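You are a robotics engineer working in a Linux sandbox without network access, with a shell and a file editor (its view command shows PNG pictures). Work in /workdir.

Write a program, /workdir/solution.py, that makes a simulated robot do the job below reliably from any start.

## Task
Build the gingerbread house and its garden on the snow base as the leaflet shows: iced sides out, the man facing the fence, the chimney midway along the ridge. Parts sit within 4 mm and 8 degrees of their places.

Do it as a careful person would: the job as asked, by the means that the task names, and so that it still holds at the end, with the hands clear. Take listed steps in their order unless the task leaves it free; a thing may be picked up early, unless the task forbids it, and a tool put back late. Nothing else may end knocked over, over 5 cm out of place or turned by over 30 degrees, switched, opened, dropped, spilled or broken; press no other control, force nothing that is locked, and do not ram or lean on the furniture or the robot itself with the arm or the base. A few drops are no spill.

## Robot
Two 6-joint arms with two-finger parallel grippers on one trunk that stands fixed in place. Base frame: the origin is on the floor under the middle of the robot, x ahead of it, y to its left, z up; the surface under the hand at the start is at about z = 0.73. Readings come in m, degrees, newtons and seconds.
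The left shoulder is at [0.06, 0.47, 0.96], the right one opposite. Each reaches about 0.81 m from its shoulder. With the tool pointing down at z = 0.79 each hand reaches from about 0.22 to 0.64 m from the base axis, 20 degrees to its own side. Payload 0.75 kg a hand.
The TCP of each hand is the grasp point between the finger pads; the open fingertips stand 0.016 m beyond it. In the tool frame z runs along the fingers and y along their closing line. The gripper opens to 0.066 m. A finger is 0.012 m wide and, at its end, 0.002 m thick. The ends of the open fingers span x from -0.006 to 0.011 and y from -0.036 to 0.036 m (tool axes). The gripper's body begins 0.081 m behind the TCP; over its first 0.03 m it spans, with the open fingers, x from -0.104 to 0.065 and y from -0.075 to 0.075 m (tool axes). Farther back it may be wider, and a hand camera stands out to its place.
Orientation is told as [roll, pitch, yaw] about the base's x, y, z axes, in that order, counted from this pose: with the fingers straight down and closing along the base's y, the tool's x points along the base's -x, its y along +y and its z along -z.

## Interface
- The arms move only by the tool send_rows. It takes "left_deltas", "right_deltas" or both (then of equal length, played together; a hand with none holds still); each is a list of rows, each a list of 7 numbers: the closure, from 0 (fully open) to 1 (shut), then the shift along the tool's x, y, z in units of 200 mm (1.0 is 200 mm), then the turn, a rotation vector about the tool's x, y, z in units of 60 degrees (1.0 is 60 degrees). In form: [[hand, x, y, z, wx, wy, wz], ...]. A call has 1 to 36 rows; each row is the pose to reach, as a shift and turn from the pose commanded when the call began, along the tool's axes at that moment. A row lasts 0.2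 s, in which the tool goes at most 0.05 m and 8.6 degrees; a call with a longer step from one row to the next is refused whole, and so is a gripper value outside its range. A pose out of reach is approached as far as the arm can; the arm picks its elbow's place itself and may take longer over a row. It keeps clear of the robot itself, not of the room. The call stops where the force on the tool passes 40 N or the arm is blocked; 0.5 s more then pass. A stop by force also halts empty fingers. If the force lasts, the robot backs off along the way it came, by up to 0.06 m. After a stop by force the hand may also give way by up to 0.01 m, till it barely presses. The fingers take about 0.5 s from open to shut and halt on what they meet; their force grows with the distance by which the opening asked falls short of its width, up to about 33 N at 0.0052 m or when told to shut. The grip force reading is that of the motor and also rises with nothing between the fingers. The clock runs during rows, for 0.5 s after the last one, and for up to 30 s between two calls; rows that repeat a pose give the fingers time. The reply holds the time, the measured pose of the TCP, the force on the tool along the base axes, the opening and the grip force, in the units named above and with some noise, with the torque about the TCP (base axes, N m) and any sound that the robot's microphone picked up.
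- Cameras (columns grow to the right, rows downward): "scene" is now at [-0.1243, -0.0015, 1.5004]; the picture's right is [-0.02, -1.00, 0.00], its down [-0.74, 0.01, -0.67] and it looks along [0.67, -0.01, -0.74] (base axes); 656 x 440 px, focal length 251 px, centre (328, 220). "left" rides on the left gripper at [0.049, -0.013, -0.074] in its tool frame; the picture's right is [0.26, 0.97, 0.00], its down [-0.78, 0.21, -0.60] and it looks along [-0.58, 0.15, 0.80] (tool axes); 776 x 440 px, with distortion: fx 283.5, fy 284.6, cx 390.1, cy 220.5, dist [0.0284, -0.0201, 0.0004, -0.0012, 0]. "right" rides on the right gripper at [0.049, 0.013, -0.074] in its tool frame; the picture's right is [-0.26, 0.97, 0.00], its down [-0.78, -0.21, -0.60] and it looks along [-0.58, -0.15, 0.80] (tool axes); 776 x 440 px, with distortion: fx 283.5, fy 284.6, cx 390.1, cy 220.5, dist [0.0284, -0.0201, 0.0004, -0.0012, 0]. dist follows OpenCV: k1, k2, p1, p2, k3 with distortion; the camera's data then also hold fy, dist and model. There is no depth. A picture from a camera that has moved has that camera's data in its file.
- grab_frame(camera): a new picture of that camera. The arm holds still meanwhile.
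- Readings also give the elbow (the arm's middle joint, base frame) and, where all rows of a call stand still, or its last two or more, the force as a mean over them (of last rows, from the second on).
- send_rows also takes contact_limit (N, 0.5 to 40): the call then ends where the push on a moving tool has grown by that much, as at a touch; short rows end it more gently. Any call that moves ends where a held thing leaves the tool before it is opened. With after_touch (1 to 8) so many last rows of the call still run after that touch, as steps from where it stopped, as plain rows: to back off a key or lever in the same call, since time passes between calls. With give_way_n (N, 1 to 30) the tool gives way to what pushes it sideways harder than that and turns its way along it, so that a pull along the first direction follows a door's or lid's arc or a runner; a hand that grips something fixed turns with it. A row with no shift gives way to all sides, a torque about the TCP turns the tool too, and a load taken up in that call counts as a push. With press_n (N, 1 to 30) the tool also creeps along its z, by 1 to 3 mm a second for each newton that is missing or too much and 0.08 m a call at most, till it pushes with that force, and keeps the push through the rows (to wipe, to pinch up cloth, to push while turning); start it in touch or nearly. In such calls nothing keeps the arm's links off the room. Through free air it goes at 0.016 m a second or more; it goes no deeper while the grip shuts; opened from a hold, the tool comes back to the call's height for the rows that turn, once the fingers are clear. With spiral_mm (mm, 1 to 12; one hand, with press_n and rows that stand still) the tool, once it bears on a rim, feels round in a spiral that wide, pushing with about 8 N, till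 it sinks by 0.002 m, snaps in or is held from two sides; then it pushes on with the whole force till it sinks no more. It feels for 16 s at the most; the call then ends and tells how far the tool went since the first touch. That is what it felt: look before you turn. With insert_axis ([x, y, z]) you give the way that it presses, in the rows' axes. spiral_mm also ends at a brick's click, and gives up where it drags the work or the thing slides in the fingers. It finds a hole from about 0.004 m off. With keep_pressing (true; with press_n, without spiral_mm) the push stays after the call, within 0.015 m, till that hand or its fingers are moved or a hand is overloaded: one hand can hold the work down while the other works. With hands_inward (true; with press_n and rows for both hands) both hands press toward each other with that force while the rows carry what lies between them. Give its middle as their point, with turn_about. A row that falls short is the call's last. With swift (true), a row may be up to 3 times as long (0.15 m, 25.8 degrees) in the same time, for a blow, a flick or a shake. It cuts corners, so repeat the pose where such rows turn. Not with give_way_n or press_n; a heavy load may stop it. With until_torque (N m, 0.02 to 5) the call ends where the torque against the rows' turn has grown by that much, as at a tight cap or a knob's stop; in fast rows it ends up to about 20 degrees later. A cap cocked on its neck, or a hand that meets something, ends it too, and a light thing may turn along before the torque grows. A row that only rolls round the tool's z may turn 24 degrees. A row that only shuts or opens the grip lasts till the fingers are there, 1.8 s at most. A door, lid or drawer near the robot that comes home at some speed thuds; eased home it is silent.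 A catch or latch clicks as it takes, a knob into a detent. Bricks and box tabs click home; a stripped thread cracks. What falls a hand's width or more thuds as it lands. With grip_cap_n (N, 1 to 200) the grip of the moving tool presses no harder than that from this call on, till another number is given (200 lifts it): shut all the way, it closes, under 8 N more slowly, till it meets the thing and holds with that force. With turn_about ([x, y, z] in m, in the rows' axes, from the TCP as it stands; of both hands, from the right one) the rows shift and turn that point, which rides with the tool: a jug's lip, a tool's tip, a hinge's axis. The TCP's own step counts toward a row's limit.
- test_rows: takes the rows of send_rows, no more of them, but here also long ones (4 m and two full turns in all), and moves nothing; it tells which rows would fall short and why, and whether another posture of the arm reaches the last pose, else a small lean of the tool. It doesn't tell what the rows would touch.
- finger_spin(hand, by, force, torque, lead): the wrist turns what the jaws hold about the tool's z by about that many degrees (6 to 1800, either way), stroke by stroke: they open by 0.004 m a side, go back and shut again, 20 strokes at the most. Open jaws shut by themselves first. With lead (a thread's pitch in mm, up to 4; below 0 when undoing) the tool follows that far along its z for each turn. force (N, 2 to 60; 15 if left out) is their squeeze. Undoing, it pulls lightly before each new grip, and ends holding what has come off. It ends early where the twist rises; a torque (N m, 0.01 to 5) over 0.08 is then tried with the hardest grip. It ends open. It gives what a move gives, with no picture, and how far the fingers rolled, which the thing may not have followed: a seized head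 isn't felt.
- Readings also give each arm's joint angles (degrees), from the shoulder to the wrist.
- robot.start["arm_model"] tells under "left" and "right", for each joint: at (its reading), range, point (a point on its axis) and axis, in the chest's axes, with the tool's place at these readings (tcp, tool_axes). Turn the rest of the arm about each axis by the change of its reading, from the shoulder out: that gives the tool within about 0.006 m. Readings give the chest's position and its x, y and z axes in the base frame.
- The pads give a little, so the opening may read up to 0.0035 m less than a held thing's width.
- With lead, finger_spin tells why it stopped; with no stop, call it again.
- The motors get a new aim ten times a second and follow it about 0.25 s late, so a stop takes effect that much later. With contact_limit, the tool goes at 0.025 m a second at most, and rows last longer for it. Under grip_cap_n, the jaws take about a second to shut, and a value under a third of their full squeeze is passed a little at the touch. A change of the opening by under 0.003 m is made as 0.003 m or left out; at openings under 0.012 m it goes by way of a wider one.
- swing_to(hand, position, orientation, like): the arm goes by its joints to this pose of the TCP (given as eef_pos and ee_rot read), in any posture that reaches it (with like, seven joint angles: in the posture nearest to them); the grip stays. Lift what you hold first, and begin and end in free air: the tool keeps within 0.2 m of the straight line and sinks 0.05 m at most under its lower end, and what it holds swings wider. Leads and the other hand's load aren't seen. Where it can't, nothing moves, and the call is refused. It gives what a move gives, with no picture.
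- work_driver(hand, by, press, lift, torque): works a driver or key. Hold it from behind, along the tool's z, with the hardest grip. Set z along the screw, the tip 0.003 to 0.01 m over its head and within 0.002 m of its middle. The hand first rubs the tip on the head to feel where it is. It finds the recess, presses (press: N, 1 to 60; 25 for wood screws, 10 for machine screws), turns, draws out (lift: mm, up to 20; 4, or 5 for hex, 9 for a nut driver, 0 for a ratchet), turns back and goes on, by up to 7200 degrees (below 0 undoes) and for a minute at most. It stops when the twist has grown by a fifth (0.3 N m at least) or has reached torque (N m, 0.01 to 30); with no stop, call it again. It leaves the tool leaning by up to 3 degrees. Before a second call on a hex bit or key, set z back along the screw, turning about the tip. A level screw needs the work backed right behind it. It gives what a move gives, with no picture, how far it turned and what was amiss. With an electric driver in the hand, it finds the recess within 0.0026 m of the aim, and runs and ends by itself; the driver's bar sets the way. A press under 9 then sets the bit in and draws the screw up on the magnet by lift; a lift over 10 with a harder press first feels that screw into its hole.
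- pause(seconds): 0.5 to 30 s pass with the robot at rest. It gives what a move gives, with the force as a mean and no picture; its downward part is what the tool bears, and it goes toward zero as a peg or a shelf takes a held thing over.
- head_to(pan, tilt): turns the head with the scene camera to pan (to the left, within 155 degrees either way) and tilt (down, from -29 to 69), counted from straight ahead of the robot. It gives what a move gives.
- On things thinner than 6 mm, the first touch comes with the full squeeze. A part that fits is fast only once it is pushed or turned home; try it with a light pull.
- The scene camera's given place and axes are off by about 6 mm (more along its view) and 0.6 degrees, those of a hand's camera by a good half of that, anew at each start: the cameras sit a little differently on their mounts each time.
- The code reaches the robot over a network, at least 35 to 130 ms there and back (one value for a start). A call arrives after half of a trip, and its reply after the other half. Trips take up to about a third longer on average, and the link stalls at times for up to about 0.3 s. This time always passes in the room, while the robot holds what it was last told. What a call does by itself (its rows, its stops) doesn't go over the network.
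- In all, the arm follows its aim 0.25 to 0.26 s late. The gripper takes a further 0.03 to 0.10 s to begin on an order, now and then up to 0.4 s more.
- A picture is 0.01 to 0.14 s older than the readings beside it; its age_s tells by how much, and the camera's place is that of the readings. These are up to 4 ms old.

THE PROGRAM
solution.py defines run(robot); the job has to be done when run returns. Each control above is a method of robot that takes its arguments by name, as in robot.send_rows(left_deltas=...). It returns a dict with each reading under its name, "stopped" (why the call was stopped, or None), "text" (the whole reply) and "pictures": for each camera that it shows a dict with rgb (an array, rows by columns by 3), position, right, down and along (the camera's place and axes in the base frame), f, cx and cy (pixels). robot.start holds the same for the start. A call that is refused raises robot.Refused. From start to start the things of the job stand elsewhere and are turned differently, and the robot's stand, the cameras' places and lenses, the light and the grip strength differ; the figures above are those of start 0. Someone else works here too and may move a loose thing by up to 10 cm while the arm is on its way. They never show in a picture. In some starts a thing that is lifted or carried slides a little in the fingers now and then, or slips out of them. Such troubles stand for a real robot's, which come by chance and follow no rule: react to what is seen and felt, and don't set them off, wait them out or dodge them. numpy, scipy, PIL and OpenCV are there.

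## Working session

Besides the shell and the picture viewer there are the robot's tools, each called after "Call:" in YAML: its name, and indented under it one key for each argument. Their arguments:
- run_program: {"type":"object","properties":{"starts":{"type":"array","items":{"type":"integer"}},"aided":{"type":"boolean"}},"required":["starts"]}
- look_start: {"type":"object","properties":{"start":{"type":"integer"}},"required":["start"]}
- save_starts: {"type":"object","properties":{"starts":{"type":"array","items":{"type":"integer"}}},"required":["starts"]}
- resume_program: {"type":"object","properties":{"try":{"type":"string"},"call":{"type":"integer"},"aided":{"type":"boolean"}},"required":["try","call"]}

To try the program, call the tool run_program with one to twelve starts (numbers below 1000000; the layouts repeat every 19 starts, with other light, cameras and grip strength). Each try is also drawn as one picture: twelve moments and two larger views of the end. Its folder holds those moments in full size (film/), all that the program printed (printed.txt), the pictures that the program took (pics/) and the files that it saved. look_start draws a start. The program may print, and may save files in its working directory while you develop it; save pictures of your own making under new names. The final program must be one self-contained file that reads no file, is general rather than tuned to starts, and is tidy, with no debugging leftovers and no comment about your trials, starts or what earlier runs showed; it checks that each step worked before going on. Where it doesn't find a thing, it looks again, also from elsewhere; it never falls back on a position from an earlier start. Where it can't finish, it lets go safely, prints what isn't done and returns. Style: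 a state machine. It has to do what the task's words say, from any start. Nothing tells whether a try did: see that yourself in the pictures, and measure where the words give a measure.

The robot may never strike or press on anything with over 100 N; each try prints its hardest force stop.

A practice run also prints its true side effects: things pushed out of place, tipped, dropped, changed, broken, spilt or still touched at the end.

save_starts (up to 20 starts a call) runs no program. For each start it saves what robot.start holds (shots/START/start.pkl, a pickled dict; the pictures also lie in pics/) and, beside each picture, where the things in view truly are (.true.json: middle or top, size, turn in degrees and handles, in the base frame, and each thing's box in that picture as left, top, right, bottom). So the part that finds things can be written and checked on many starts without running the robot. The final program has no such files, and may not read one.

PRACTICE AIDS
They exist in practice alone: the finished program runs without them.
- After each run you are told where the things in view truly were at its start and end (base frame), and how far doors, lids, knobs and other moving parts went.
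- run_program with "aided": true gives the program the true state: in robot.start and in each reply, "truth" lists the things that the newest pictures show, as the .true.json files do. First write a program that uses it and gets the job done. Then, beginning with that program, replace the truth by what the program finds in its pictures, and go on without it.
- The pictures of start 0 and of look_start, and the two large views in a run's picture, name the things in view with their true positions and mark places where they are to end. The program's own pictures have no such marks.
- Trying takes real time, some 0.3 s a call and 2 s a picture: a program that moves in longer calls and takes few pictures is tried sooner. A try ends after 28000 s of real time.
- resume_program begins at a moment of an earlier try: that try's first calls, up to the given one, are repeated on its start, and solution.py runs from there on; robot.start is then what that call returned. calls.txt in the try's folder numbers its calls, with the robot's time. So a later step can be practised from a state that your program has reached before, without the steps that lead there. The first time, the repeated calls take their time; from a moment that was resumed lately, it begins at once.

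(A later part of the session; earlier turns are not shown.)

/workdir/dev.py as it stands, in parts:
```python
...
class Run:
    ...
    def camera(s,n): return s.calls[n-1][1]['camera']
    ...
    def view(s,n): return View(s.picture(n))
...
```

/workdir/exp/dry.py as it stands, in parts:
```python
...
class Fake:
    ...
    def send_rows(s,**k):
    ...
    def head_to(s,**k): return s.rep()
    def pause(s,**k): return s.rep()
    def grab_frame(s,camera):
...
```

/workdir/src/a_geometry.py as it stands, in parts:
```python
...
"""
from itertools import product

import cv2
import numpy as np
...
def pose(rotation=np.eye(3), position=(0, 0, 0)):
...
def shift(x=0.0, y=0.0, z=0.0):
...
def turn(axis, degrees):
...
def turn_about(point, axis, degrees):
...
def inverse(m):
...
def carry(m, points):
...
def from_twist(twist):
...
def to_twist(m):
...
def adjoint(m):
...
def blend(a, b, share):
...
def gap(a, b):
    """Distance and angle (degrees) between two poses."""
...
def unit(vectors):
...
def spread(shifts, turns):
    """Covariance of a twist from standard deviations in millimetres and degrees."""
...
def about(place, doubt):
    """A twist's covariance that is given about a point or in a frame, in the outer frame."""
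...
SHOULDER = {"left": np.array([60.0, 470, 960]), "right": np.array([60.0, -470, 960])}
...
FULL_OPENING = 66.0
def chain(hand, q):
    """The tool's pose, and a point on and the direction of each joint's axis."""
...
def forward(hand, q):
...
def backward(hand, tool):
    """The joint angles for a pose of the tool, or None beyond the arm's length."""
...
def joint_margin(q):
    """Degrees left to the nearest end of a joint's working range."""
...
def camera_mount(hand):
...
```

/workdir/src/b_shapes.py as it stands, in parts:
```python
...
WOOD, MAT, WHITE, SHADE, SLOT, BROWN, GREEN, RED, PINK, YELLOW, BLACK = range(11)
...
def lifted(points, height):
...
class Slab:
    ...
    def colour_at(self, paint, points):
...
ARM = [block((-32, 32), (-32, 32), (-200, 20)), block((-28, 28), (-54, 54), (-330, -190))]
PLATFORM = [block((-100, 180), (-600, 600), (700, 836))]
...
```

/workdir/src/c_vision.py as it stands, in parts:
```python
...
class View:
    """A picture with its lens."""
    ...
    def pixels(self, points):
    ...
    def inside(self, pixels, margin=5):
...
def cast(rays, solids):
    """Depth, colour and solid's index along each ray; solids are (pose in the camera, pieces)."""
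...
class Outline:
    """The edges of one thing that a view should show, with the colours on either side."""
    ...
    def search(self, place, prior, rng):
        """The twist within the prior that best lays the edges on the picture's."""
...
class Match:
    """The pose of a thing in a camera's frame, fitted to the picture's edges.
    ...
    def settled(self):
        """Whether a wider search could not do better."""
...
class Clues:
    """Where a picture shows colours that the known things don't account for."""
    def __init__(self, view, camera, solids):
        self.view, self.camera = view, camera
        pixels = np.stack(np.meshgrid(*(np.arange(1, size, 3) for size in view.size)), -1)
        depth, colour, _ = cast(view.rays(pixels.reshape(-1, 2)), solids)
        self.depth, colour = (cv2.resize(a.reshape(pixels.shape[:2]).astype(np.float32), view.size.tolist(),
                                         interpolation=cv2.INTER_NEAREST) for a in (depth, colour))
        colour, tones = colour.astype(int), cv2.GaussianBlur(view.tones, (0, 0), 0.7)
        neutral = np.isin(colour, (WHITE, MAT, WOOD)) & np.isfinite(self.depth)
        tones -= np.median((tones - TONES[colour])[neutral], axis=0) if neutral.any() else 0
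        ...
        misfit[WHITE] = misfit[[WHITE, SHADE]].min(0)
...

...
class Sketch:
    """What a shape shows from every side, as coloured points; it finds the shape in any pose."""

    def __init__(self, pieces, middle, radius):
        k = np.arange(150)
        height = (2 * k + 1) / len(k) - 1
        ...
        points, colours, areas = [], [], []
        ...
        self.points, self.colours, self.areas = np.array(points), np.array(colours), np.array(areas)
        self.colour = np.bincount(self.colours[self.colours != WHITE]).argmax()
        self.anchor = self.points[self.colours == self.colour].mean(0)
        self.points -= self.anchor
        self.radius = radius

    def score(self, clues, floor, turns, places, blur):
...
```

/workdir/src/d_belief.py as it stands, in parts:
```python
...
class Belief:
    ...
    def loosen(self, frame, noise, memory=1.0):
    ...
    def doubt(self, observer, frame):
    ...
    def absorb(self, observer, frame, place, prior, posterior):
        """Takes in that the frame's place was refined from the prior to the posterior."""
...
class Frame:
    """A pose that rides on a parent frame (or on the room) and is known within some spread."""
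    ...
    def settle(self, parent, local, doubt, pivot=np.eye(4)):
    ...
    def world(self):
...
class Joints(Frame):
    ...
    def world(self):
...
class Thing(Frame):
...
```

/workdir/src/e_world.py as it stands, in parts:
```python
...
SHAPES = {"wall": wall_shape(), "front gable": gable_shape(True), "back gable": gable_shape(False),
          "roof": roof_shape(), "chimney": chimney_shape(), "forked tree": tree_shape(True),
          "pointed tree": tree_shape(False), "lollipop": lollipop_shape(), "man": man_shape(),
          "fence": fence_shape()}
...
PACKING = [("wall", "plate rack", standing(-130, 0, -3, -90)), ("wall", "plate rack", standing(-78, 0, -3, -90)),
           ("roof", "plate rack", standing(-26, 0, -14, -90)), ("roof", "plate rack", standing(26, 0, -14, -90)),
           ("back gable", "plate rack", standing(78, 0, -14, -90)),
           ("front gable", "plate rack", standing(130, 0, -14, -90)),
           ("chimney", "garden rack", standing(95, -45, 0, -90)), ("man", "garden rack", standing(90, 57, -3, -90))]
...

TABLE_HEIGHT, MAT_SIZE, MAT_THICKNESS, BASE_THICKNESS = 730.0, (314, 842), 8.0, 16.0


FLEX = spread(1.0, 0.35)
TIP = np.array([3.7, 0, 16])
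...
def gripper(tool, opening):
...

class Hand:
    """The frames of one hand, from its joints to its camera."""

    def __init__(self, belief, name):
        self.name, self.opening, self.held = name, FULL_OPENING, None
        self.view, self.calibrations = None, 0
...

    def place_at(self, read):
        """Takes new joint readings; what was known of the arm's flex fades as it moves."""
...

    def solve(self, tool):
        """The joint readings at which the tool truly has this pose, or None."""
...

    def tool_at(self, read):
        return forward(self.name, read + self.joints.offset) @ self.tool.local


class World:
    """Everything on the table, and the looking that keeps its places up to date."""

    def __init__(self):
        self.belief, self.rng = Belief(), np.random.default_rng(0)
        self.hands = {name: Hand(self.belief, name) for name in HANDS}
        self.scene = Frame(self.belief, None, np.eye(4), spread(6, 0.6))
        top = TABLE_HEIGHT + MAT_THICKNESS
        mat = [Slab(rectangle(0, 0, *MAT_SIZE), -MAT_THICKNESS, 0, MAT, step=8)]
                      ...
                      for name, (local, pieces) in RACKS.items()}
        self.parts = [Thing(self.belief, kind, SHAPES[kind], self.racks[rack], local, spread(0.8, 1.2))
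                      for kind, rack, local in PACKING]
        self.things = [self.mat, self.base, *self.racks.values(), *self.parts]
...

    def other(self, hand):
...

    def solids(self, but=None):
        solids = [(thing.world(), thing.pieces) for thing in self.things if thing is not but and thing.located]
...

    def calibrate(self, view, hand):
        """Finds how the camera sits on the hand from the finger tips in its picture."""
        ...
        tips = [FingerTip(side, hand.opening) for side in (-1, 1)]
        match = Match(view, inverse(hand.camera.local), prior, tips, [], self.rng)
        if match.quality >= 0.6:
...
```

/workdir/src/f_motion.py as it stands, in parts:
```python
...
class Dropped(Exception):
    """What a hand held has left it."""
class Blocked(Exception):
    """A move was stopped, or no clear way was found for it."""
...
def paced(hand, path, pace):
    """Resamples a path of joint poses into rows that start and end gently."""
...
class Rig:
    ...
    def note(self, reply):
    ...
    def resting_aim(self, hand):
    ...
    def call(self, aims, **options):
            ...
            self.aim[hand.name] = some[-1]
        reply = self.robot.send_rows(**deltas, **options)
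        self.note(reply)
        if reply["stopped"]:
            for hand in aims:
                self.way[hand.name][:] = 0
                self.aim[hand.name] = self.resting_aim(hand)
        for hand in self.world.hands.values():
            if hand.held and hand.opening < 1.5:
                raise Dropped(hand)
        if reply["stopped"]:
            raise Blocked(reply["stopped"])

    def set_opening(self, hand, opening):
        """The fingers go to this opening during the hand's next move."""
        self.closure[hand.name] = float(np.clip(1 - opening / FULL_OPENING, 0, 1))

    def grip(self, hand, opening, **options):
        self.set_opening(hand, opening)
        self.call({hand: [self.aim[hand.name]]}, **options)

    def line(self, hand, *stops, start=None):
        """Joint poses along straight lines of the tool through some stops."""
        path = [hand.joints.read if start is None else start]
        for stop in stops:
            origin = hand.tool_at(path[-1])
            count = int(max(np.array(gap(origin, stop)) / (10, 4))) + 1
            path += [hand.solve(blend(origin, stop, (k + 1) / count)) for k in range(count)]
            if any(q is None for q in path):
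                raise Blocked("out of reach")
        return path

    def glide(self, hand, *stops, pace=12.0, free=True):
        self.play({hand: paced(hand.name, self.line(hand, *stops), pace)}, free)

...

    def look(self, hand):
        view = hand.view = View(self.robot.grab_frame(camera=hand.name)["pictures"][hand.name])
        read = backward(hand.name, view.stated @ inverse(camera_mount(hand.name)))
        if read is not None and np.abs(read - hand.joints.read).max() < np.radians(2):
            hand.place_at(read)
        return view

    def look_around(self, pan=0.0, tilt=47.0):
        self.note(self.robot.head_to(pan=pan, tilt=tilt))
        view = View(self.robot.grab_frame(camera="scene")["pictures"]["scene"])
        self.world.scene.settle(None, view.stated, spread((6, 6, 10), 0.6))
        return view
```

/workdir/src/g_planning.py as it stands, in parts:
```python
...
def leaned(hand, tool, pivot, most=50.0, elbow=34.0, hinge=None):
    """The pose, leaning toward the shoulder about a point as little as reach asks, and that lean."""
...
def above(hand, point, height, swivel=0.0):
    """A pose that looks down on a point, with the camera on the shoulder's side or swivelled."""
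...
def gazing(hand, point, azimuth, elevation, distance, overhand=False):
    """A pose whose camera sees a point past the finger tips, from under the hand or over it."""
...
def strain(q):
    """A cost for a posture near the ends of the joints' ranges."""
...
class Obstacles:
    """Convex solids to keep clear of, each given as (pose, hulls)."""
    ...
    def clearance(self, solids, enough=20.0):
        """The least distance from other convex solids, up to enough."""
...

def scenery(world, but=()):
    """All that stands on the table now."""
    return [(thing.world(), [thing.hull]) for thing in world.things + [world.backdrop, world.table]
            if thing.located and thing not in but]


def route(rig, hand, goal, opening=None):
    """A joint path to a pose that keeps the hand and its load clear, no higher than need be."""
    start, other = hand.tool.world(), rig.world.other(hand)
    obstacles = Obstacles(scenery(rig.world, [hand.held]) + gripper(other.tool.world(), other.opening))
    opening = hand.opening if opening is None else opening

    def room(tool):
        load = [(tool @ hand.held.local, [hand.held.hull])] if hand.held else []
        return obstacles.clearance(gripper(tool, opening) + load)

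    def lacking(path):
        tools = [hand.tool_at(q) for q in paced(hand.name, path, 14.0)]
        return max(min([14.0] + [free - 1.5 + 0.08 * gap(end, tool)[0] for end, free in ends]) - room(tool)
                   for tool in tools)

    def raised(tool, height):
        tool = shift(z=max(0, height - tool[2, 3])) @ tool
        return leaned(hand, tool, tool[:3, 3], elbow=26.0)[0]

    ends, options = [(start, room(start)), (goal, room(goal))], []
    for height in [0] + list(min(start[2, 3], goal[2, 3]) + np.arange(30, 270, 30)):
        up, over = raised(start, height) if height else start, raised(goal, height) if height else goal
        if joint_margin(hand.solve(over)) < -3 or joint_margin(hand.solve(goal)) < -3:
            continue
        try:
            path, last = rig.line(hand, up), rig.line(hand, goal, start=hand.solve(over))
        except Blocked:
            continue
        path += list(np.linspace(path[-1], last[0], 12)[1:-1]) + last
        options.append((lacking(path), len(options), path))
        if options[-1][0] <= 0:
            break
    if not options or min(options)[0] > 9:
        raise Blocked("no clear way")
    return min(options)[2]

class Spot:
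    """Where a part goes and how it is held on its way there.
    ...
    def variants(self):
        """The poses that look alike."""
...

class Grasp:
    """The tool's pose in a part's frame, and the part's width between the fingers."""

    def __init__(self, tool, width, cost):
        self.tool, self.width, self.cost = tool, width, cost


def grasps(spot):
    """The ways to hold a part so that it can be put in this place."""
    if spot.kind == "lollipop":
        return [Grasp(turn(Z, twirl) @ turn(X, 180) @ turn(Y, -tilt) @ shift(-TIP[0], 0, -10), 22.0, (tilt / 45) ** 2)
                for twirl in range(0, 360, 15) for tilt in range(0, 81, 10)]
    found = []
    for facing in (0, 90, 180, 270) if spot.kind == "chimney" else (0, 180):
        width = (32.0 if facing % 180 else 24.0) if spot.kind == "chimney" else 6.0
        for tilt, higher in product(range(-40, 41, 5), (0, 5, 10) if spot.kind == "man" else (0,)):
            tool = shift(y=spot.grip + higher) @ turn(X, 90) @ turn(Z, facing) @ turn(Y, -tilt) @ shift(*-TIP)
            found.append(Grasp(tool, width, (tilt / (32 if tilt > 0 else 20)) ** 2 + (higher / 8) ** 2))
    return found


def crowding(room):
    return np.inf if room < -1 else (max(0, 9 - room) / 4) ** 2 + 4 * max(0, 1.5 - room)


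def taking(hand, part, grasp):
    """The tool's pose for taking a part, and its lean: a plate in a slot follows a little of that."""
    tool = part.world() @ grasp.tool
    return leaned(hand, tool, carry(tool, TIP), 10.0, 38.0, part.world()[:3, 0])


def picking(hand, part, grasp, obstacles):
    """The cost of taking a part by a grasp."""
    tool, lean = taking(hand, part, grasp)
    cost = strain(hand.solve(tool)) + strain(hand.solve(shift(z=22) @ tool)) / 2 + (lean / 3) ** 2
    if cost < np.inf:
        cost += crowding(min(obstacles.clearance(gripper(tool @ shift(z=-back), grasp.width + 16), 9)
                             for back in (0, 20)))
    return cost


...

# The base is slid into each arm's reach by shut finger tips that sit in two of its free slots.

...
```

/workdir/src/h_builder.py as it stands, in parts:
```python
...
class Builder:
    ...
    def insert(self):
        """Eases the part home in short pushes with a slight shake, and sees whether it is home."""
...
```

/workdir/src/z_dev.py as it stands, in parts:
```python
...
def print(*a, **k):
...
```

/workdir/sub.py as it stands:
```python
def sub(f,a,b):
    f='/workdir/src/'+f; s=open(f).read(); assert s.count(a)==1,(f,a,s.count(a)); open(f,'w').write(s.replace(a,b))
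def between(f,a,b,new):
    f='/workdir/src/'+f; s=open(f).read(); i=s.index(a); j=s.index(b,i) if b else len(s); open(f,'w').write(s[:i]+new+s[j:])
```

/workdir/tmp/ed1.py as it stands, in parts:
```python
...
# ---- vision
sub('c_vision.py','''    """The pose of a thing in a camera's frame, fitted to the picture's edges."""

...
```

```bash
cd /workdir && grep -hE "#[0-9]+s " runs/013_start{2,7,13}/trace.txt | cut -c1-110 | head -16; python3 - <<'EOF'
import re,glob,collections,numpy as np
d=collections.defaultdict(list)
for f in glob.glob('/workdir/runs/013_start*/trace.txt'):
    for l in open(f):
        m=re.search(r'#\d+[lr] ([a-z ]+) ok q([\d.]+) s(\d+)/(\d+) z([\d.]+)',l)
        if m: d[m.group(1)].append([float(m.group(k)) for k in (2,4,5)])
for k,v in d.items(): v=np.array(v); print(k,len(v),'q',np.percentile(v[:,0],[2,10,50]).round(2),'N',np.percentile(v[:,1],[5,50,95]).round(),'z',np.percentile(v[:,2],[50,90,99]).round(1))
EOF
```

```text
      #3s mat ok q0.88 s36/48 z1.3 [17.8  9.2  8.1  0.  -0.8 -0.1]
      #3s plate rack ok q0.85 s13/18 z1.7 [-3.7 -3.6  0.1  0.   0.  -0.3]
      #3s garden rack ok q0.93 s26/32 z1.7 [-0.8  0.6 -2.4  0.3  0.   0.1]
      #3s block NO q0.69 s5/6 z1.4 [-3.8  0.4 -0.4  0.   0.   0.1]
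      #3s base ok q0.83 s44/59 z1.6 [-1.9  0.4 -1.8  0.1 -0.1 -0.1]
      #3s mat ok q0.47 s31/56 z2.1 [-73.6  16.9   7.7   0.2  -1.    0.3]
      #3s plate rack ok q0.83 s22/30 z1.9 [-4.6 -2.4 -0.6 -0.1  0.   0. ]
      #3s garden rack ok q0.95 s30/38 z2.5 [-2.5  0.5 -2.4  0.3  0.1  0.2]
      #3s block NO q0.89 s8/10 z1.6 [-4.7  0.8 -0.2  0.  -0.   0.2]
      #3s base ok q0.85 s53/67 z1.4 [ 0.2  0.4 -0.7 -0.1  0.1  0. ]
      #3s mat ok q0.83 s46/49 z2.1 [-46.8  14.7  18.3   0.6  -0.4  -0.4]
      #3s plate rack ok q0.85 s20/22 z1.4 [-3.4 -2.4 -0.2 -0.   0.   0.2]
      #3s garden rack ok q0.98 s31/32 z2.2 [-1.3  0.3 -3.1  0.4  0.   0.3]
      #3s block NO q0.89 s6/7 z1.4 [-3.6  1.5 -0.3  0.  -0.   0.3]
      #3s base ok q0.71 s37/53 z0.9 [-0.3 -0.  -0.5 -0.  -0.   0. ]
plate rack 78 q [0.58 0.61 0.74] N [ 63. 136. 286.] z [1.4 2.4 4. ]
base 871 q [0.54 0.74 0.89] N [ 28. 105. 176.] z [0.9 1.9 3.5]
garden rack 56 q [0.58 0.61 0.72] N [ 69. 144. 184.] z [1.4 3.  4.1]
wall 338 q [0.65 0.79 0.95] N [ 8. 31. 53.] z [1.  2.2 4. ]
back gable 167 q [0.57 0.72 0.86] N [  9.  34. 116.] z [1.1 2.8 4.2]
front gable 194 q [0.49 0.58 0.83] N [ 12.  44. 109.] z [1.3 2.6 5.2]
roof 206 q [0.49 0.6  0.78] N [ 14.  32. 162.] z [1.3 2.8 5.1]
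chimney 22 q [0.67 0.74 0.92] N [ 25.  76. 103.] z [1.2 2.7 2.9]
forked tree 160 q [0.57 0.65 0.82] N [12. 22. 35.] z [0.9 1.9 3. ]
pointed tree 81 q [0.6  0.68 0.79] N [15. 24. 45.] z [0.9 1.8 2.2]
block 10 q [0.88 0.9  0.96] N [36. 56. 76.] z [1.6 3.  3.4]
lollipop 95 q [0.59 0.64 0.77] N [10. 26. 42.] z [0.9 1.9 2.7]
man 46 q [0.56 0.72 0.83] N [ 8. 14. 22.] z [1.  1.9 2.3]
fence 44 q [0.61 0.68 0.8 ] N [ 9. 27. 35.] z [1.2 2.3 2.9]
```

```bash
cd /workdir && cat > tmp/ed2.py <<'EOF'
import sys; sys.path.insert(0,'/workdir')
from sub import *
sub('e_world.py','''TABLE_HEIGHT, MAT_SIZE, MAT_THICKNESS, BASE_THICKNESS = 730.0, (314, 842), 8.0, 16.0


FLEX''','''TABLE_HEIGHT, MAT_SIZE, MAT_THICKNESS, BASE_THICKNESS = 730.0, (314, 842), 8.0, 16.0
FLEX''')
sub('e_world.py','''        return forward(self.name, read + self.joints.offset) @ self.tool.local
''','''        return forward(self.name, read + self.joints.offset) @ self.tool.local

    def body(self, tool=None, opening=None):
        """The solids of the gripper and the forearm: as they are now, or for a pose of the tool."""
        tool = self.tool.world() if tool is None else tool
        solids, q = gripper(tool, self.opening if opening is None else opening), backward(self.name, tool)
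        if q is not None:
            _, points, axes = chain(self.name, q)
            solids.append((pose(np.c_[np.cross(axes[2], axes[3]), axes[2], axes[3]], points[3]), ARM))
        return solids
''')
between('e_world.py','    def solids(self, but=None):','    def calibrate(self','''    def standing_things(self, but=()):
        return [thing for thing in self.things + [self.table, self.backdrop] if thing.located and thing not in but]

    def surroundings(self, camera, but=None):
        """All that a camera may see besides one thing, in the camera's frame."""
        solids = [(thing.world(), thing.pieces) for thing in self.standing_things([but, self.table, self.backdrop])]
        solids += [solid for hand in self.hands.values() for solid in hand.body()] + [(np.eye(4), PLATFORM)]
        into = inverse(camera.world())
        return [(into @ place, pieces) for place, pieces in solids]

    def floor(self, near, reach=120):
        """A function that gives the height of the broad tops under points near a place."""
        grid = np.mgrid[-reach:reach + 1:2, -reach:reach + 1:2]
        eye = np.r_[near[:2], TABLE_HEIGHT + 10000]
        solids = [(shift(*-eye) @ thing.world(), thing.pieces) for thing in self.standing_things([self.backdrop])
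                  if thing.parent not in [hand.tool for hand in self.hands.values()]]
        depth = cast(lifted(grid.reshape(2, -1).T / 10000, -1), solids)[0].reshape(grid.shape[1:])
        heights = cv2.erode(np.maximum(eye[2] - depth, TABLE_HEIGHT), np.ones((5, 5)))

        def height(points):
            cells = np.clip((points[..., :2] - eye[:2] + reach + 1) // 2, 0, reach).astype(int)
            return heights[cells[..., 0], cells[..., 1]]
        return height

    def match(self, sight, thing, slack=0.0):
        expected = inverse(sight.camera.world()) @ thing.world()
        prior = self.belief.doubt(sight.camera, thing) + slack
        return Match(sight.view, expected, prior, thing.pieces, self.surroundings(sight.camera, thing), self.rng)

    def observe(self, sights, thing, slacks=(0.0,)):
        """Refines a thing's place, and all that hangs on it; returns the evidence that it is there.

        The slacks are ever wider allowances for its having moved since it was last seen.
        """
        options = []
        for rank, slack in enumerate(slacks):
            matches = [self.match(sight, thing, slack) for sight in sights]
            options.append((sum(match.evidence for match in matches) - 3 * rank, -rank, matches))
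            if all(match.settled() for match in matches):
                break
        evidence, rank, matches = max(options)
        if evidence <= 0:
            return evidence
        self.belief.loosen(thing, slacks[-rank])
        total = 0.0
        for k in np.argsort([-match.evidence for match in matches]):
            match = self.match(sights[k], thing) if total else matches[k]
            total += match.evidence
            if match.evidence > 0:
                self.belief.absorb(sights[k].camera, thing, match.place, match.prior, match.covariance)
        return total

    def hunt(self, sights, thing, parent, guesses, doubt):
        """Tries guesses of a thing's place in the room, and observes it at the best of them."""
        options = []
        for guess in guesses:
            thing.settle(parent, inverse(parent.world()) @ guess, doubt)
            matches = [self.match(sight, thing) for sight in sights]
            k = np.argmax([match.evidence for match in matches])
            found = to_twist(inverse(guess) @ sights[k].camera.world() @ matches[k].place)
            options.append((sum(match.evidence for match in matches), len(options),
                            thing.local @ from_twist(doubt @ np.linalg.solve(matches[k].prior, found))))
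        thing.settle(parent, max(options)[2], doubt)
        return self.observe(sights, thing)

    def clues(self, sight, part):
        table = (inverse(sight.camera.world()) @ self.table.world(), self.table.pieces)
        return Clues(sight.view, sight.camera.world(), self.surroundings(sight.camera, part) + [table])

''')
EOF
python3 tmp/ed2.py
```

```text
(no output)
```

```bash
cd /workdir && cat > tmp/ed3.py <<'EOF'
import sys; sys.path.insert(0,'/workdir')
from sub import *
between('e_world.py','    def floor(self','    def match(self','''    def heights(self, points):
        """The height of the topmost surface at some places on the table."""
        eye, loads = np.r_[points.mean(0), TABLE_HEIGHT + 1e5], [hand.held for hand in self.hands.values()]
        solids = [(shift(*-eye) @ thing.world(), thing.pieces) for thing in self.standing_things([self.backdrop, *loads])]
        return np.maximum(eye[2] - 1e5 * cast(lifted(points - eye[:2], -1e5), solids)[0], TABLE_HEIGHT)

    def floor(self, near, reach=120):
        """A function that gives the height of the broad tops under points near a place."""
        grid = np.mgrid[-reach:reach + 1:2, -reach:reach + 1:2].reshape(2, -1).T + near[:2]
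        heights = cv2.erode(self.heights(grid).reshape(reach + 1, -1), np.ones((5, 5)))

        def height(points):
            cells = np.clip((points[..., :2] - near[:2] + reach + 1) // 2, 0, reach).astype(int)
            return heights[cells[..., 0], cells[..., 1]]
        return height

''')
between('e_world.py','    def hunt(self','    def calibrate(self','''    def hunt(self, sight, thing, guesses, doubt):
        """Tries guesses of where a thing rests on the mat, and observes it at the best of them."""
        before, options = thing.local, []
        for guess in guesses:
            thing.settle(self.mat, guess, doubt)
            match = self.match(sight, thing)
            found = to_twist(inverse(thing.world()) @ sight.camera.world() @ match.place)
            options.append((match.evidence, len(options), guess @ from_twist(doubt @ np.linalg.solve(match.prior, found))))
        thing.settle(self.mat, max(options)[2] if max(options)[0] > 0 else before, doubt)
        return self.observe([sight], thing)

    def clues(self, sight):
        table = (inverse(sight.camera.world()) @ self.table.world(), self.table.pieces)
        return Clues(sight.view, sight.camera.world(), self.surroundings(sight.camera) + [table])

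    def identify(self, part, clues, near):
        """Puts a part where it best explains some pictures near a point; returns the evidence."""
        guesses = Sketch(part.pieces, part.middle, part.radius).guesses(clues, self.floor(near), near, self.rng)
        doubt = about(part.middle, spread(2.5, 4))
        evidence = [sum(Match(clue.view, inverse(clue.camera) @ guess, doubt, part.pieces, clue.solids, self.rng).evidence
                        for clue in clues) for guess in guesses]
        part.settle(self.mat, inverse(self.mat.world()) @ guesses[np.argmax(evidence)], doubt)
        return max(evidence)

''')
sub('e_world.py','''    def calibrate(self, view, hand):''','''    def calibrate(self, hand):''')
sub('e_world.py','Match(view, inverse(hand.camera.local)','Match(hand.view, inverse(hand.camera.local)')
sub('e_world.py','''        self.scene = Frame(self.belief, None, np.eye(4), spread(6, 0.6))
''','''        self.head = SimpleNamespace(view=None, camera=Frame(self.belief, None, np.eye(4), spread(6, 0.6)))
''')
sub('e_world.py','''        self.parts = [Thing(self.belief, kind, SHAPES[kind], self.racks[rack], local, spread(0.8, 1.2))
                      for kind, rack, local in PACKING]''','''        self.parts = [Part(self.belief, kind, self.racks[rack], local) for kind, rack, local in PACKING]''')
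sub('e_world.py','''class Hand:
''','''class Part(Thing):
    """A piece of the kit. Lollipops topple from their block so easily that they are always sought."""

    def __init__(self, belief, kind, rack, local):
        super().__init__(belief, kind, SHAPES[kind], rack, local, spread(0.8, 1.2))
        self.radius = np.linalg.norm(self.hull.corners - self.middle, axis=1).max()
        self.colour = RED if kind == "lollipop" else GREEN if "tree" in kind else BROWN
        self.located, self.searches = kind != "lollipop", 0


class Hand:
''')
sub('e_world.py','''self.name, self.opening, self.held = name, FULL_OPENING, None''','''self.name, self.opening, self.held, self.grasp = name, FULL_OPENING, None, None''')
sub('a_geometry.py','from itertools import product\n','from itertools import product\nfrom types import SimpleNamespace\n')
sub('c_vision.py','self.view, self.camera = view, camera','self.view, self.camera, self.solids = view, camera, solids')
sub('c_vision.py','''    def __init__(self, pieces, middle, radius):
        k = np''','''    def __init__(self, pieces, middle, radius, own_colour):
        k = np''')
sub('c_vision.py','''        self.colour = np.bincount(self.colours[self.colours != WHITE]).argmax()
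        self.anchor = self.points[self.colours == self.colour].mean(0)
        self.points -= self.anchor
        self.radius = radius
''','''        self.anchor, self.radius = self.points[self.colours == own_colour].mean(0), radius
        self.points -= self.anchor
''')
sub('e_world.py','''        guesses = Sketch(part.pieces, part.middle, part.radius).guesses(clues, self.floor(near), near, self.rng)
        doubt = about(part.middle, spread(2.5, 4))
''','''        sketch, doubt = Sketch(part.pieces, part.middle, part.radius, part.colour), about(part.middle, spread(2.5, 4))
        guesses = sketch.guesses(clues, self.floor(near), near, self.rng)
''')
# ---- motion
between('f_motion.py','        reply = self.robot.send_rows(','    def set_opening','''        try:
            reply = self.robot.send_rows(**deltas, **options)
        except self.robot.Refused as refusal:
            reply = dict(self.robot.pause(seconds=0.5), stopped=str(refusal))
        self.note(reply)
        trouble = reply["stopped"]
        for hand in aims:
            if reply["stopped"] or hand.name + " hand out of reach" in reply["text"]:
                short = gap(forward(hand.name, self.aim[hand.name]), forward(hand.name, self.resting_aim(hand)))
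                trouble = trouble or (short[0] > 10 or short[1] > 4) and "the arm fell short"
                self.way[hand.name][:] = 0
                self.aim[hand.name] = self.resting_aim(hand)
        if any(hand.held and hand.opening < 1.5 for hand in self.world.hands.values()):
            raise Dropped()
        if trouble:
            raise Blocked(trouble)

''')
between('f_motion.py','    def look(self',None,'''    def look(self, hand):
        hand.view = View(self.robot.grab_frame(camera=hand.name)["pictures"][hand.name])
        read = backward(hand.name, hand.view.stated @ inverse(camera_mount(hand.name)))
        if read is not None and np.abs(read - hand.joints.read).max() < np.radians(2):
            hand.place_at(read)

    def look_around(self, *pan_and_tilt):
        if pan_and_tilt:
            self.note(self.robot.head_to(pan=pan_and_tilt[0], tilt=pan_and_tilt[1]))
        head = self.world.head
        head.view = View(self.robot.grab_frame(camera="scene")["pictures"]["scene"])
        head.camera.settle(None, head.view.stated, spread((6, 6, 10), 0.6))
        return head

''')
# ---- planning
between('g_planning.py','def scenery(','class Spot','''def scenery(world, but=()):
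    """All that stands on the table now."""
    return [(thing.world(), [thing.hull]) for thing in world.standing_things(but)] + [(np.eye(4), PLATFORM)]


def route(rig, hand, goal):
    """A joint path to a pose that keeps the arm and its load clear, no higher than need be."""
    start = hand.tool.world()
    obstacles = Obstacles(scenery(rig.world, [hand.held]) + rig.world.other(hand).body())

    def room(tool):
        load = [(tool @ hand.held.local, [hand.held.hull])] if hand.held else []
        return obstacles.clearance(hand.body(tool) + load)

    def risk(path):
        """Whether a path touches something, and how much room it lacks for comfort."""
        lacks = []
        for tool in (hand.tool_at(q) for q in paced(hand.name, path, 12.0)):
            near = [(free, np.linalg.norm(tool[:2, 3] - end[:2, 3])) for end, free in ends]
            least = min([2.0] + [free - 4 + 0.1 * away for free, away in near])
            comfort = min([16.0] + [free - 1.5 + 0.25 * away for free, away in near])
            lacks.append(np.array([least, comfort]) - room(tool))
        touch, lack = np.max(lacks, axis=0)
        return touch > 0, lack

    def via(tool, height, inward):
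        if not height:
            return tool
        aside = inward * unit((SHOULDER[hand.name] - tool[:3, 3]) * (1, 1, 0))
        tool = shift(*aside + Z * max(0, height - tool[2, 3])) @ tool
        return leaned(hand, tool, tool[:3, 3], elbow=26.0)[0]

    if joint_margin(hand.solve(goal)) < -3:
        raise Blocked("out of reach")
    ends, options = [(start, room(start)), (goal, room(goal))], []
    heights = min(start[2, 3], goal[2, 3]) + np.arange(30, 300, 30)
    for leave, arrive, height in [(0, 0, 0), *product((0, 130), (0, 130), heights)]:
        try:
            path = rig.line(hand, via(start, height, leave))
            last = rig.line(hand, goal, start=via(goal, height, arrive))
        except Blocked:
            continue
        path += list(np.linspace(path[-1], last[0], 12)[1:-1]) + last
        if min(joint_margin(q) for q in path) > min(-3, joint_margin(path[0]) - 1):
            touches, lack = risk(path)
            options.append((touches, lack + (leave + arrive) / 130, len(options), path))
            if not touches and lack <= 0 or height == heights[-1] and min(options)[:2] < (False, 5):
                break
    if not options or min(options)[0]:
        raise Blocked("no clear way")
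    return min(options)[3]


''')
sub('f_motion.py','''        """Joint poses along straight lines of the tool through some stops."""
        path = [hand.joints.read if start is None else start]
        for stop in stops:
            origin = hand.tool_at(path[-1])
            count = int(max(np.array(gap(origin, stop)) / (10, 4))) + 1
            path += [hand.solve(blend(origin, stop, (k + 1) / count)) for k in range(count)]
            if any(q is None for q in path):
                raise Blocked("out of reach")
        return path

    def glide(self, hand, *stops, pace=12.0, free=True):
        self.play({hand: paced(hand.name, self.line(hand, *stops), pace)}, free)''','''        """Joint poses along a straight line of the tool."""
        origin = hand.tool.world() if start is None else start
        count = int(max(np.array(gap(origin, goal)) / (10, 4))) + 1
        path = [hand.solve(blend(origin, goal, k / count)) for k in range(count + 1)]
        path[0] = hand.joints.read if start is None else path[0]
        if any(q is None for q in path) or np.abs(np.diff(path, axis=0)).max() > 1.5:
            raise Blocked("out of reach")
        return path

    def glide(self, hand, goal, pace=12.0, free=True):
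        self.play({hand: paced(hand.name, self.line(hand, goal), pace)}, free)''')
sub('f_motion.py','def line(self, hand, *stops, start=None):','def line(self, hand, goal, start=None):')
between('g_planning.py','class Grasp:','# The base is slid','''class Grasp:
    """The tool's pose in a part's frame, and the part's width between the fingers.

    The tool may lean by `give` degrees to reach the part, and `sink` so far beyond it as to feel
    the top that it lies on. Only a `final` grasp puts a part in its place.
    """

    def __init__(self, tool, width, cost, play=16.0, give=0.0, sink=0.0, final=False):
        self.tool, self.width, self.cost, self.opening = tool, width, cost, width + play
        self.give, self.sink, self.final = give, sink, final

    def sweep(self):
        """The gripper on its way to and from the part."""
        return [solid for back in (0, 25) for solid in gripper(self.tool @ shift(z=-back), self.opening)]


ON_BALL = shift(-TIP[0], 0, -10)


def pinch(tips, bearing, facing):
    """The tool with its tips at a point of a plate's faces; at a bearing of 0 it comes from the top."""
    return shift(*tips) @ turn(Z, bearing) @ turn(X, 90) @ turn(Z, facing) @ shift(*-TIP)


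def grasps(spot):
    """The ways to hold a part so that it can be put in this place."""
    if spot.kind == "lollipop":
        return [Grasp(turn(Z, twirl) @ turn(X, 180) @ turn(Y, -tilt) @ ON_BALL, 22.0, (tilt / 35) ** 2, final=True)
                for twirl in range(0, 360, 15) for tilt in range(0, 51, 10)]
    found = []
    for facing in (0, 90, 180, 270) if spot.kind == "chimney" else (0, 180):
        width = (32.0 if facing % 180 else 24.0) if spot.kind == "chimney" else 6.0
        for tilt, higher in product(range(-40, 41, 5), (0, 5, 10) if spot.kind == "man" else (0,)):
            tool = pinch((0, spot.grip + higher), 0, facing) @ turn_about(TIP, Y, -tilt)
            cost = (tilt / (32 if tilt > 0 else 20)) ** 2 + (higher / 8) ** 2
            found.append(Grasp(tool, width, cost, give=10.0, final=True))
    return found


# Where a part that lies flat can be pinched by its edges: middle, closing direction, width, play.
EDGES = {"wall": [((s * 50.1, 48), 0, 11.8, 5.5) for s in (-1, 1)],
         "back gable": [((s * 54.6, 17), 0, 10.8, 5.5) for s in (-1, 1)],
         "roof": [((s * 51.1, 45), 0, 13.8, 5.5) for s in (-1, 1)],
         "forked tree": [((0, 22), 0, 43, 14), ((0, -7), 0, 28, 14)],
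         "pointed tree": [((0, 22), 0, 43, 14), ((0, 41), 0, 30, 14)],
         "man": [((0, 32), 0, 39, 14), ((0, 47), 0, 19, 12), ((0, 4), 0, 28, 14)],
         "fence": [((x, 11), 90, 44, 14) for x in (-13, 0, 13)]}
EDGES["front gable"] = EDGES["back gable"] + [((s * 37, 18), 0, 46, 12) for s in (-1, 1)]


def edge_grasps(part):
    found, angles = [], list(product(range(-40, 41, 10), range(-18, 19, 6), (0, 180), (0, 180)))
    for (middle, closing, width, play), (tilt, sway, side, flip) in product(EDGES.get(part.name, ()), angles):
        rise = np.sin(np.radians(np.abs([tilt, sway])))
        depth = 2.5 - 5.2 * rise[0] - (width + play) / 2 * rise[1]
        if (width + play / 2) * rise[1] < 3.5:
            tool = (shift(*middle) @ turn(Z, closing - 90 + flip) @ turn(Y, side) @ shift(z=depth)
                    @ turn(X, sway) @ turn(Y, tilt) @ shift(*-TIP))
            cost = 1 + (tilt / 25) ** 2 + (sway / 9) ** 2 + np.linalg.norm(middle - part.middle[:2]) / 30
            found.append(Grasp(tool, width, cost, play, sink=2.0))
    return found


def face_grasps(part):
    """Grasps of a part's faces from all round it; of a lollipop, grasps of its stick."""
    if part.name == "lollipop":
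        return [Grasp(shift(z=-42) @ turn(Z, twirl) @ turn(Y, 90 - tilt) @ turn(Z, flip) @ ON_BALL, 4.0,
                      (tilt / 40) ** 2, play=20.0)
                for twirl, tilt, flip in product(range(0, 360, 30), (0, 25, 50), (0, 180))]
    found, slab, steps = [], part.pieces[0], np.arange(-90.0, 90)
    for bearing, aside in product(range(0, 360, 30), range(-36, 37, 12)):
        across, back = turn(Z, bearing)[:2, :2].T
        line = part.middle[:2] + aside * across - np.outer(steps, back)
        solid = np.all([slab.colour_at(slab.lower, line + side * across) >= 0 for side in (-3, 3)], axis=0)
        first, depth = solid.argmax(), 16 if part.radius < 50 else 22
        if solid[first:first + depth].all():
            cost = np.linalg.norm(line[first + depth] - part.middle[:2]) / 25
            found += [Grasp(pinch(line[first + depth], bearing, facing), slab.high - slab.low, cost, play=18.0)
                      for facing in (0, 180)]
    if part.name == "chimney":
        found += [Grasp(shift(y=26) @ turn(X, bearing) @ pinch((0, -3), 0, facing), 32.0, 0.5)
                  for bearing, facing in product(range(0, 360, 15), (90, 270))]
    return found


def ball_grasps(part):
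    """Grasps of a lollipop's ball from any side but that of its stick."""
    tools = [turn(Z, twirl) @ turn(X, 180) @ turn(Y, tilt) @ turn(Z, roll) @ shift(-TIP[0], 0, -11.5)
             for twirl, tilt, roll in product(range(0, 360, 15), range(45, 136, 15), range(0, 360, 15))]
    return [Grasp(tool, 22.0, 3 * tool[2, 1] ** 2 + tool[2, 2] ** 2, play=12.0)
            for tool in tools if abs(tool[2, 1]) < 0.55] if part.name == "lollipop" else []


def crowding(room):
    return np.inf if room < -1 else (max(0, 9 - room) / 4) ** 2 + 4 * max(0, 1.5 - room)


def cheapest(options, more):
    """The option with the least sum of its first entry and a further cost, which is dear to reckon."""
    best = (np.inf, None)
    for option in sorted(options, key=lambda option: option[0]):
        if option[0] >= best[0]:
            break
        best = min(best, (option[0] + more(*option[1:]), option[1:]), key=lambda entry: entry[0])
    return best


def taking(hand, part, grasp):
    """The tool's pose for taking a part, and its lean: a plate in a slot follows a little of that."""
    tool = part.world() @ grasp.tool
    return leaned(hand, tool, carry(tool, TIP), grasp.give, 38.0, part.world()[:3, 0]) if grasp.give else (tool, 0.0)


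def reaching(hand, part, grasp):
    tool, lean = taking(hand, part, grasp)
    return grasp.cost + strain(hand.solve(tool)) + strain(hand.solve(shift(z=22) @ tool)) / 2 + (lean / 3) ** 2


def squeezing_in(hand, part, grasp, obstacles):
    tool = taking(hand, part, grasp)[0]
    return crowding(min(obstacles.clearance(hand.body(tool @ shift(z=-back), grasp.opening), 9) for back in (0, 20)))


def placing(world, spot, grasp, obstacles, variants=None):
    """The cost of putting a part in its place by a grasp, and the best of the place's variants."""
    hand, options = world.hands[spot.hand], []
    for local in variants or spot.variants():
        seat = world.base.world() @ local @ spot.let_go
        tools = [seat @ shift(*-spot.way * back) @ grasp.tool for back in (2, spot.depth + 18)]
        options.append((sum(strain(hand.solve(tool)) for tool in tools) * 0.75, local, tools[0]))
    cost, best = cheapest(options, lambda _, tool: crowding(obstacles.clearance(hand.body(tool, grasp.width + 8), 9)))
    return cost, best and best[0]


def plan_pick(world, part, spot, obstacles):
    """The cheapest way to take a part, as its cost and (hand, grasp); a final grasp if one will do."""
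    def direct(hand, grasp):
        cost = squeezing_in(hand, part, grasp, obstacles)
        return cost + placing(world, spot, grasp, obstacles)[0] if cost < np.inf else cost

    def rated(hands, some):
        return [(reaching(hand, part, grasp) + world.rng.random() * spot.tries, hand, grasp)
                for hand, grasp in product(hands, some)]

    best = cheapest(rated([world.hands[spot.hand]], grasps(spot)), direct)
    if best[0] < 25:
        return best
    some = edge_grasps(part) + ball_grasps(part) + (face_grasps(part) if part.name != "lollipop" else [])
    cost, found = cheapest(rated(world.hands.values(), some), lambda hand, grasp: squeezing_in(hand, part, grasp, obstacles))
    return min(best, (cost + 25, found), key=lambda entry: entry[0])


def plan_handover(world, giver, spot, obstacles):
    """The other hand's grasp of the held part, and the pose in which the part is held out to it."""
    part, taker = giver.held, world.other(giver)
    hold = Grasp(inverse(part.local), giver.grasp.width, 0.0, giver.grasp.opening - giver.grasp.width)

    def clash(holding, grasp):
        return crowding(holding.clearance(grasp.sweep(), 15) / 1.5 - 2)

    finals = sorted(((grasp.cost + placing(world, spot, grasp, obstacles)[0], grasp) for grasp in grasps(spot)),
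                    key=lambda entry: entry[0])
    holding, options = Obstacles(hold.sweep()), []
    if taker.name == spot.hand:
        options = [(cost + clash(holding, grasp), grasp) for cost, grasp in finals if cost < np.inf]
    for grasp in face_grasps(part):
        cost = grasp.cost + clash(holding, grasp) + 15 * (taker.name == spot.hand)
        if cost < np.inf:
            following = Obstacles(grasp.sweep())
            options.append((cost + min([10] + [clash(following, final) for _, final in finals[:3]]), grasp))

    def meeting(grasp, place):
        arms = giver.body(place @ hold.tool), taker.body(place @ grasp.tool @ shift(z=-20))
        rooms = [Obstacles(arms[k]).clearance(arms[1 - k][-1:], 45) for k in (0, 1)]
        return crowding(min(*rooms, obstacles.clearance(arms[0] + arms[1], 45)) / 3 - 6)

    places = [pose(rotation, world.rng.uniform((290, -130, 890), (400, 130, 1030))) @ shift(*-part.middle)
              for rotation in Rotation.random(1200, random_state=world.rng).as_matrix()]
    places = [(strain(giver.solve(place @ hold.tool)) + (place[2, 3] - 890) / 70, place) for place in places]
    places = [(cost + strain(giver.solve(place @ hold.tool @ shift(z=-50))), place) for cost, place in places if cost < 8]
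    meetings = [(cost + more + sum(strain(taker.solve(place @ grasp.tool @ shift(z=-back))) for back in (0, 70)), grasp, place)
                for cost, grasp in sorted(options, key=lambda entry: entry[0])[:8] for more, place in places]
    return cheapest(meetings, meeting)[1]


def plan_set_down(world, hand):
    """The tool's pose that brings the held part down onto a free, level patch."""
    part, options = hand.held, []
    standing = Obstacles(scenery(world, [part, world.mat, world.table, world.base, *world.racks.values()])
                         + world.other(hand).body())
    everything = Obstacles(scenery(world, [part]))
    points = carry(world.mat.world(), lifted(np.mgrid[-120:121:40, -360:361:40].reshape(2, -1).T, 0))
    for point, swivel in product(np.c_[points[:, :2], world.heights(points[:, :2])], (-60, 0, 60)):
        tool = above(hand, point, 40.0, swivel)
        lowest = min(carry(tool @ part.local, part.hull.corners)[:, 2].min(), carry(tool, TIP)[2] - 3)
        tool = shift(z=point[2] + 1.5 - lowest) @ tool
        options.append((strain(hand.solve(tool)) + np.linalg.norm((point - SHOULDER[hand.name])[:2]) / 100, tool))

    def crowded(tool):
        solids = hand.body(tool) + [(tool @ part.local, [part.hull])]
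        return crowding(standing.clearance(solids, 72) / 8 - 1) if everything.clearance(solids, 1) > 0 else np.inf

    return cheapest(options, crowded)[1]


def plan_watch(world, worker, part, place, tools):
    """Poses for the idle hand, best first, whose camera adds to what the worker's tells of a part.

    The worker takes these tool poses, and holds the part at that place in the first of them.
    """
    watcher = world.other(worker)
    near_worker = Obstacles([solid for tool in tools for solid in worker.body(tool, worker.grasp.opening)])
    near_things = Obstacles(scenery(world))
    fixed = [(thing.world(), thing.pieces) for thing in world.things if thing.located and thing is not part]
    fixed += worker.body(tools[0])

    def information(hand, tool, more=()):
        into = inverse(tool @ hand.camera.local)
        others = [(into @ where, pieces) for where, pieces in [*fixed, *more]]
        return Outline(hand.view, into @ place, part.pieces, others, limit=80).information(into @ place)

    known = information(worker, tools[0]) / 4 + np.linalg.inv(about(part.middle, spread(3, 5)))
    levers = np.array([adjoint(shift(*-corner))[:3] for corner in part.hull.corners])
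    point, options = carry(place, part.middle) - 12 * Z, []
    views = product(range(0, 360, 20), (22, 32, 42), (165, 200, 245, 290), (False, True))
    for k, tool in enumerate([watcher.tool.world()] + [gazing(watcher, point, *view) for view in views]):
        cost = strain(watcher.solve(tool)) / 2 + 0.7 * bool(k)
        if cost < np.inf:
            body = watcher.body(tool, FULL_OPENING)
            cost += crowding((near_worker.clearance(body, 45) - 20) / 2.5) + crowding(near_things.clearance(body, 30) - 18)
        if cost < 8:
            doubt = np.linalg.inv(known + information(watcher, tool, body))
            options.append((cost + 2 * np.log(np.einsum("pij,jk,pik->p", levers, doubt, levers).mean()), k, tool))
    return [tool for _, _, tool in sorted(options)]


def in_sight(view, solids, points):
    """Which points, given like the solids in a camera's frame, it shows well."""
    shown = (points[:, 2] > 40) & view.inside(view.pixels(points), 25) & (np.linalg.norm(points, axis=1) < 420)
    shown[shown] = cast(points[shown], solids)[0] > 0.98
    return shown


def plan_look(world, points, weights, earlier=()):
    """Hands and poses, best first, that show the most weight of some points, from a new side."""
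    points, weights = points[np.argsort(-weights)[:250]], np.sort(weights)[::-1][:250]
    nearness = np.exp(-(np.linalg.norm(points[:, None] - points, axis=-1) / 90) ** 2)
    target, options = points[(nearness @ weights).argmax()], []
    things = [(thing.world(), thing.pieces) for thing in world.standing_things([world.table, world.backdrop])]
    obstacles = Obstacles(scenery(world))
    for hand, *view in product(world.hands.values(), range(0, 360, 30), (40, 60, 80), (195, 260), (False, True)):
        tool = gazing(hand, target, *view)
        cost = strain(hand.solve(tool)) / 2 + view[2] / 130 + (80 - view[1]) / 60
        if cost < 8:
            body, camera = hand.body(tool, FULL_OPENING), tool @ hand.camera.local
            cost += crowding(obstacles.clearance(body, 30) - 18)
            cost += sum(4 * np.exp((unit(eye - target) @ unit(camera[:3, 3] - target) - 1) * 6) for eye in earlier)
        if cost < 12:
            solids = [(inverse(camera) @ place, pieces) for place, pieces in things + body]
            shown = in_sight(hand.view, solids, carry(inverse(camera), points))
            options.append((cost - 6 * np.log(weights @ shown + 1e-9), len(options), hand, tool))
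    return [option[2:] for option in sorted(options)]


''')
EOF
python3 tmp/ed3.py
```

```text
(no output)
```

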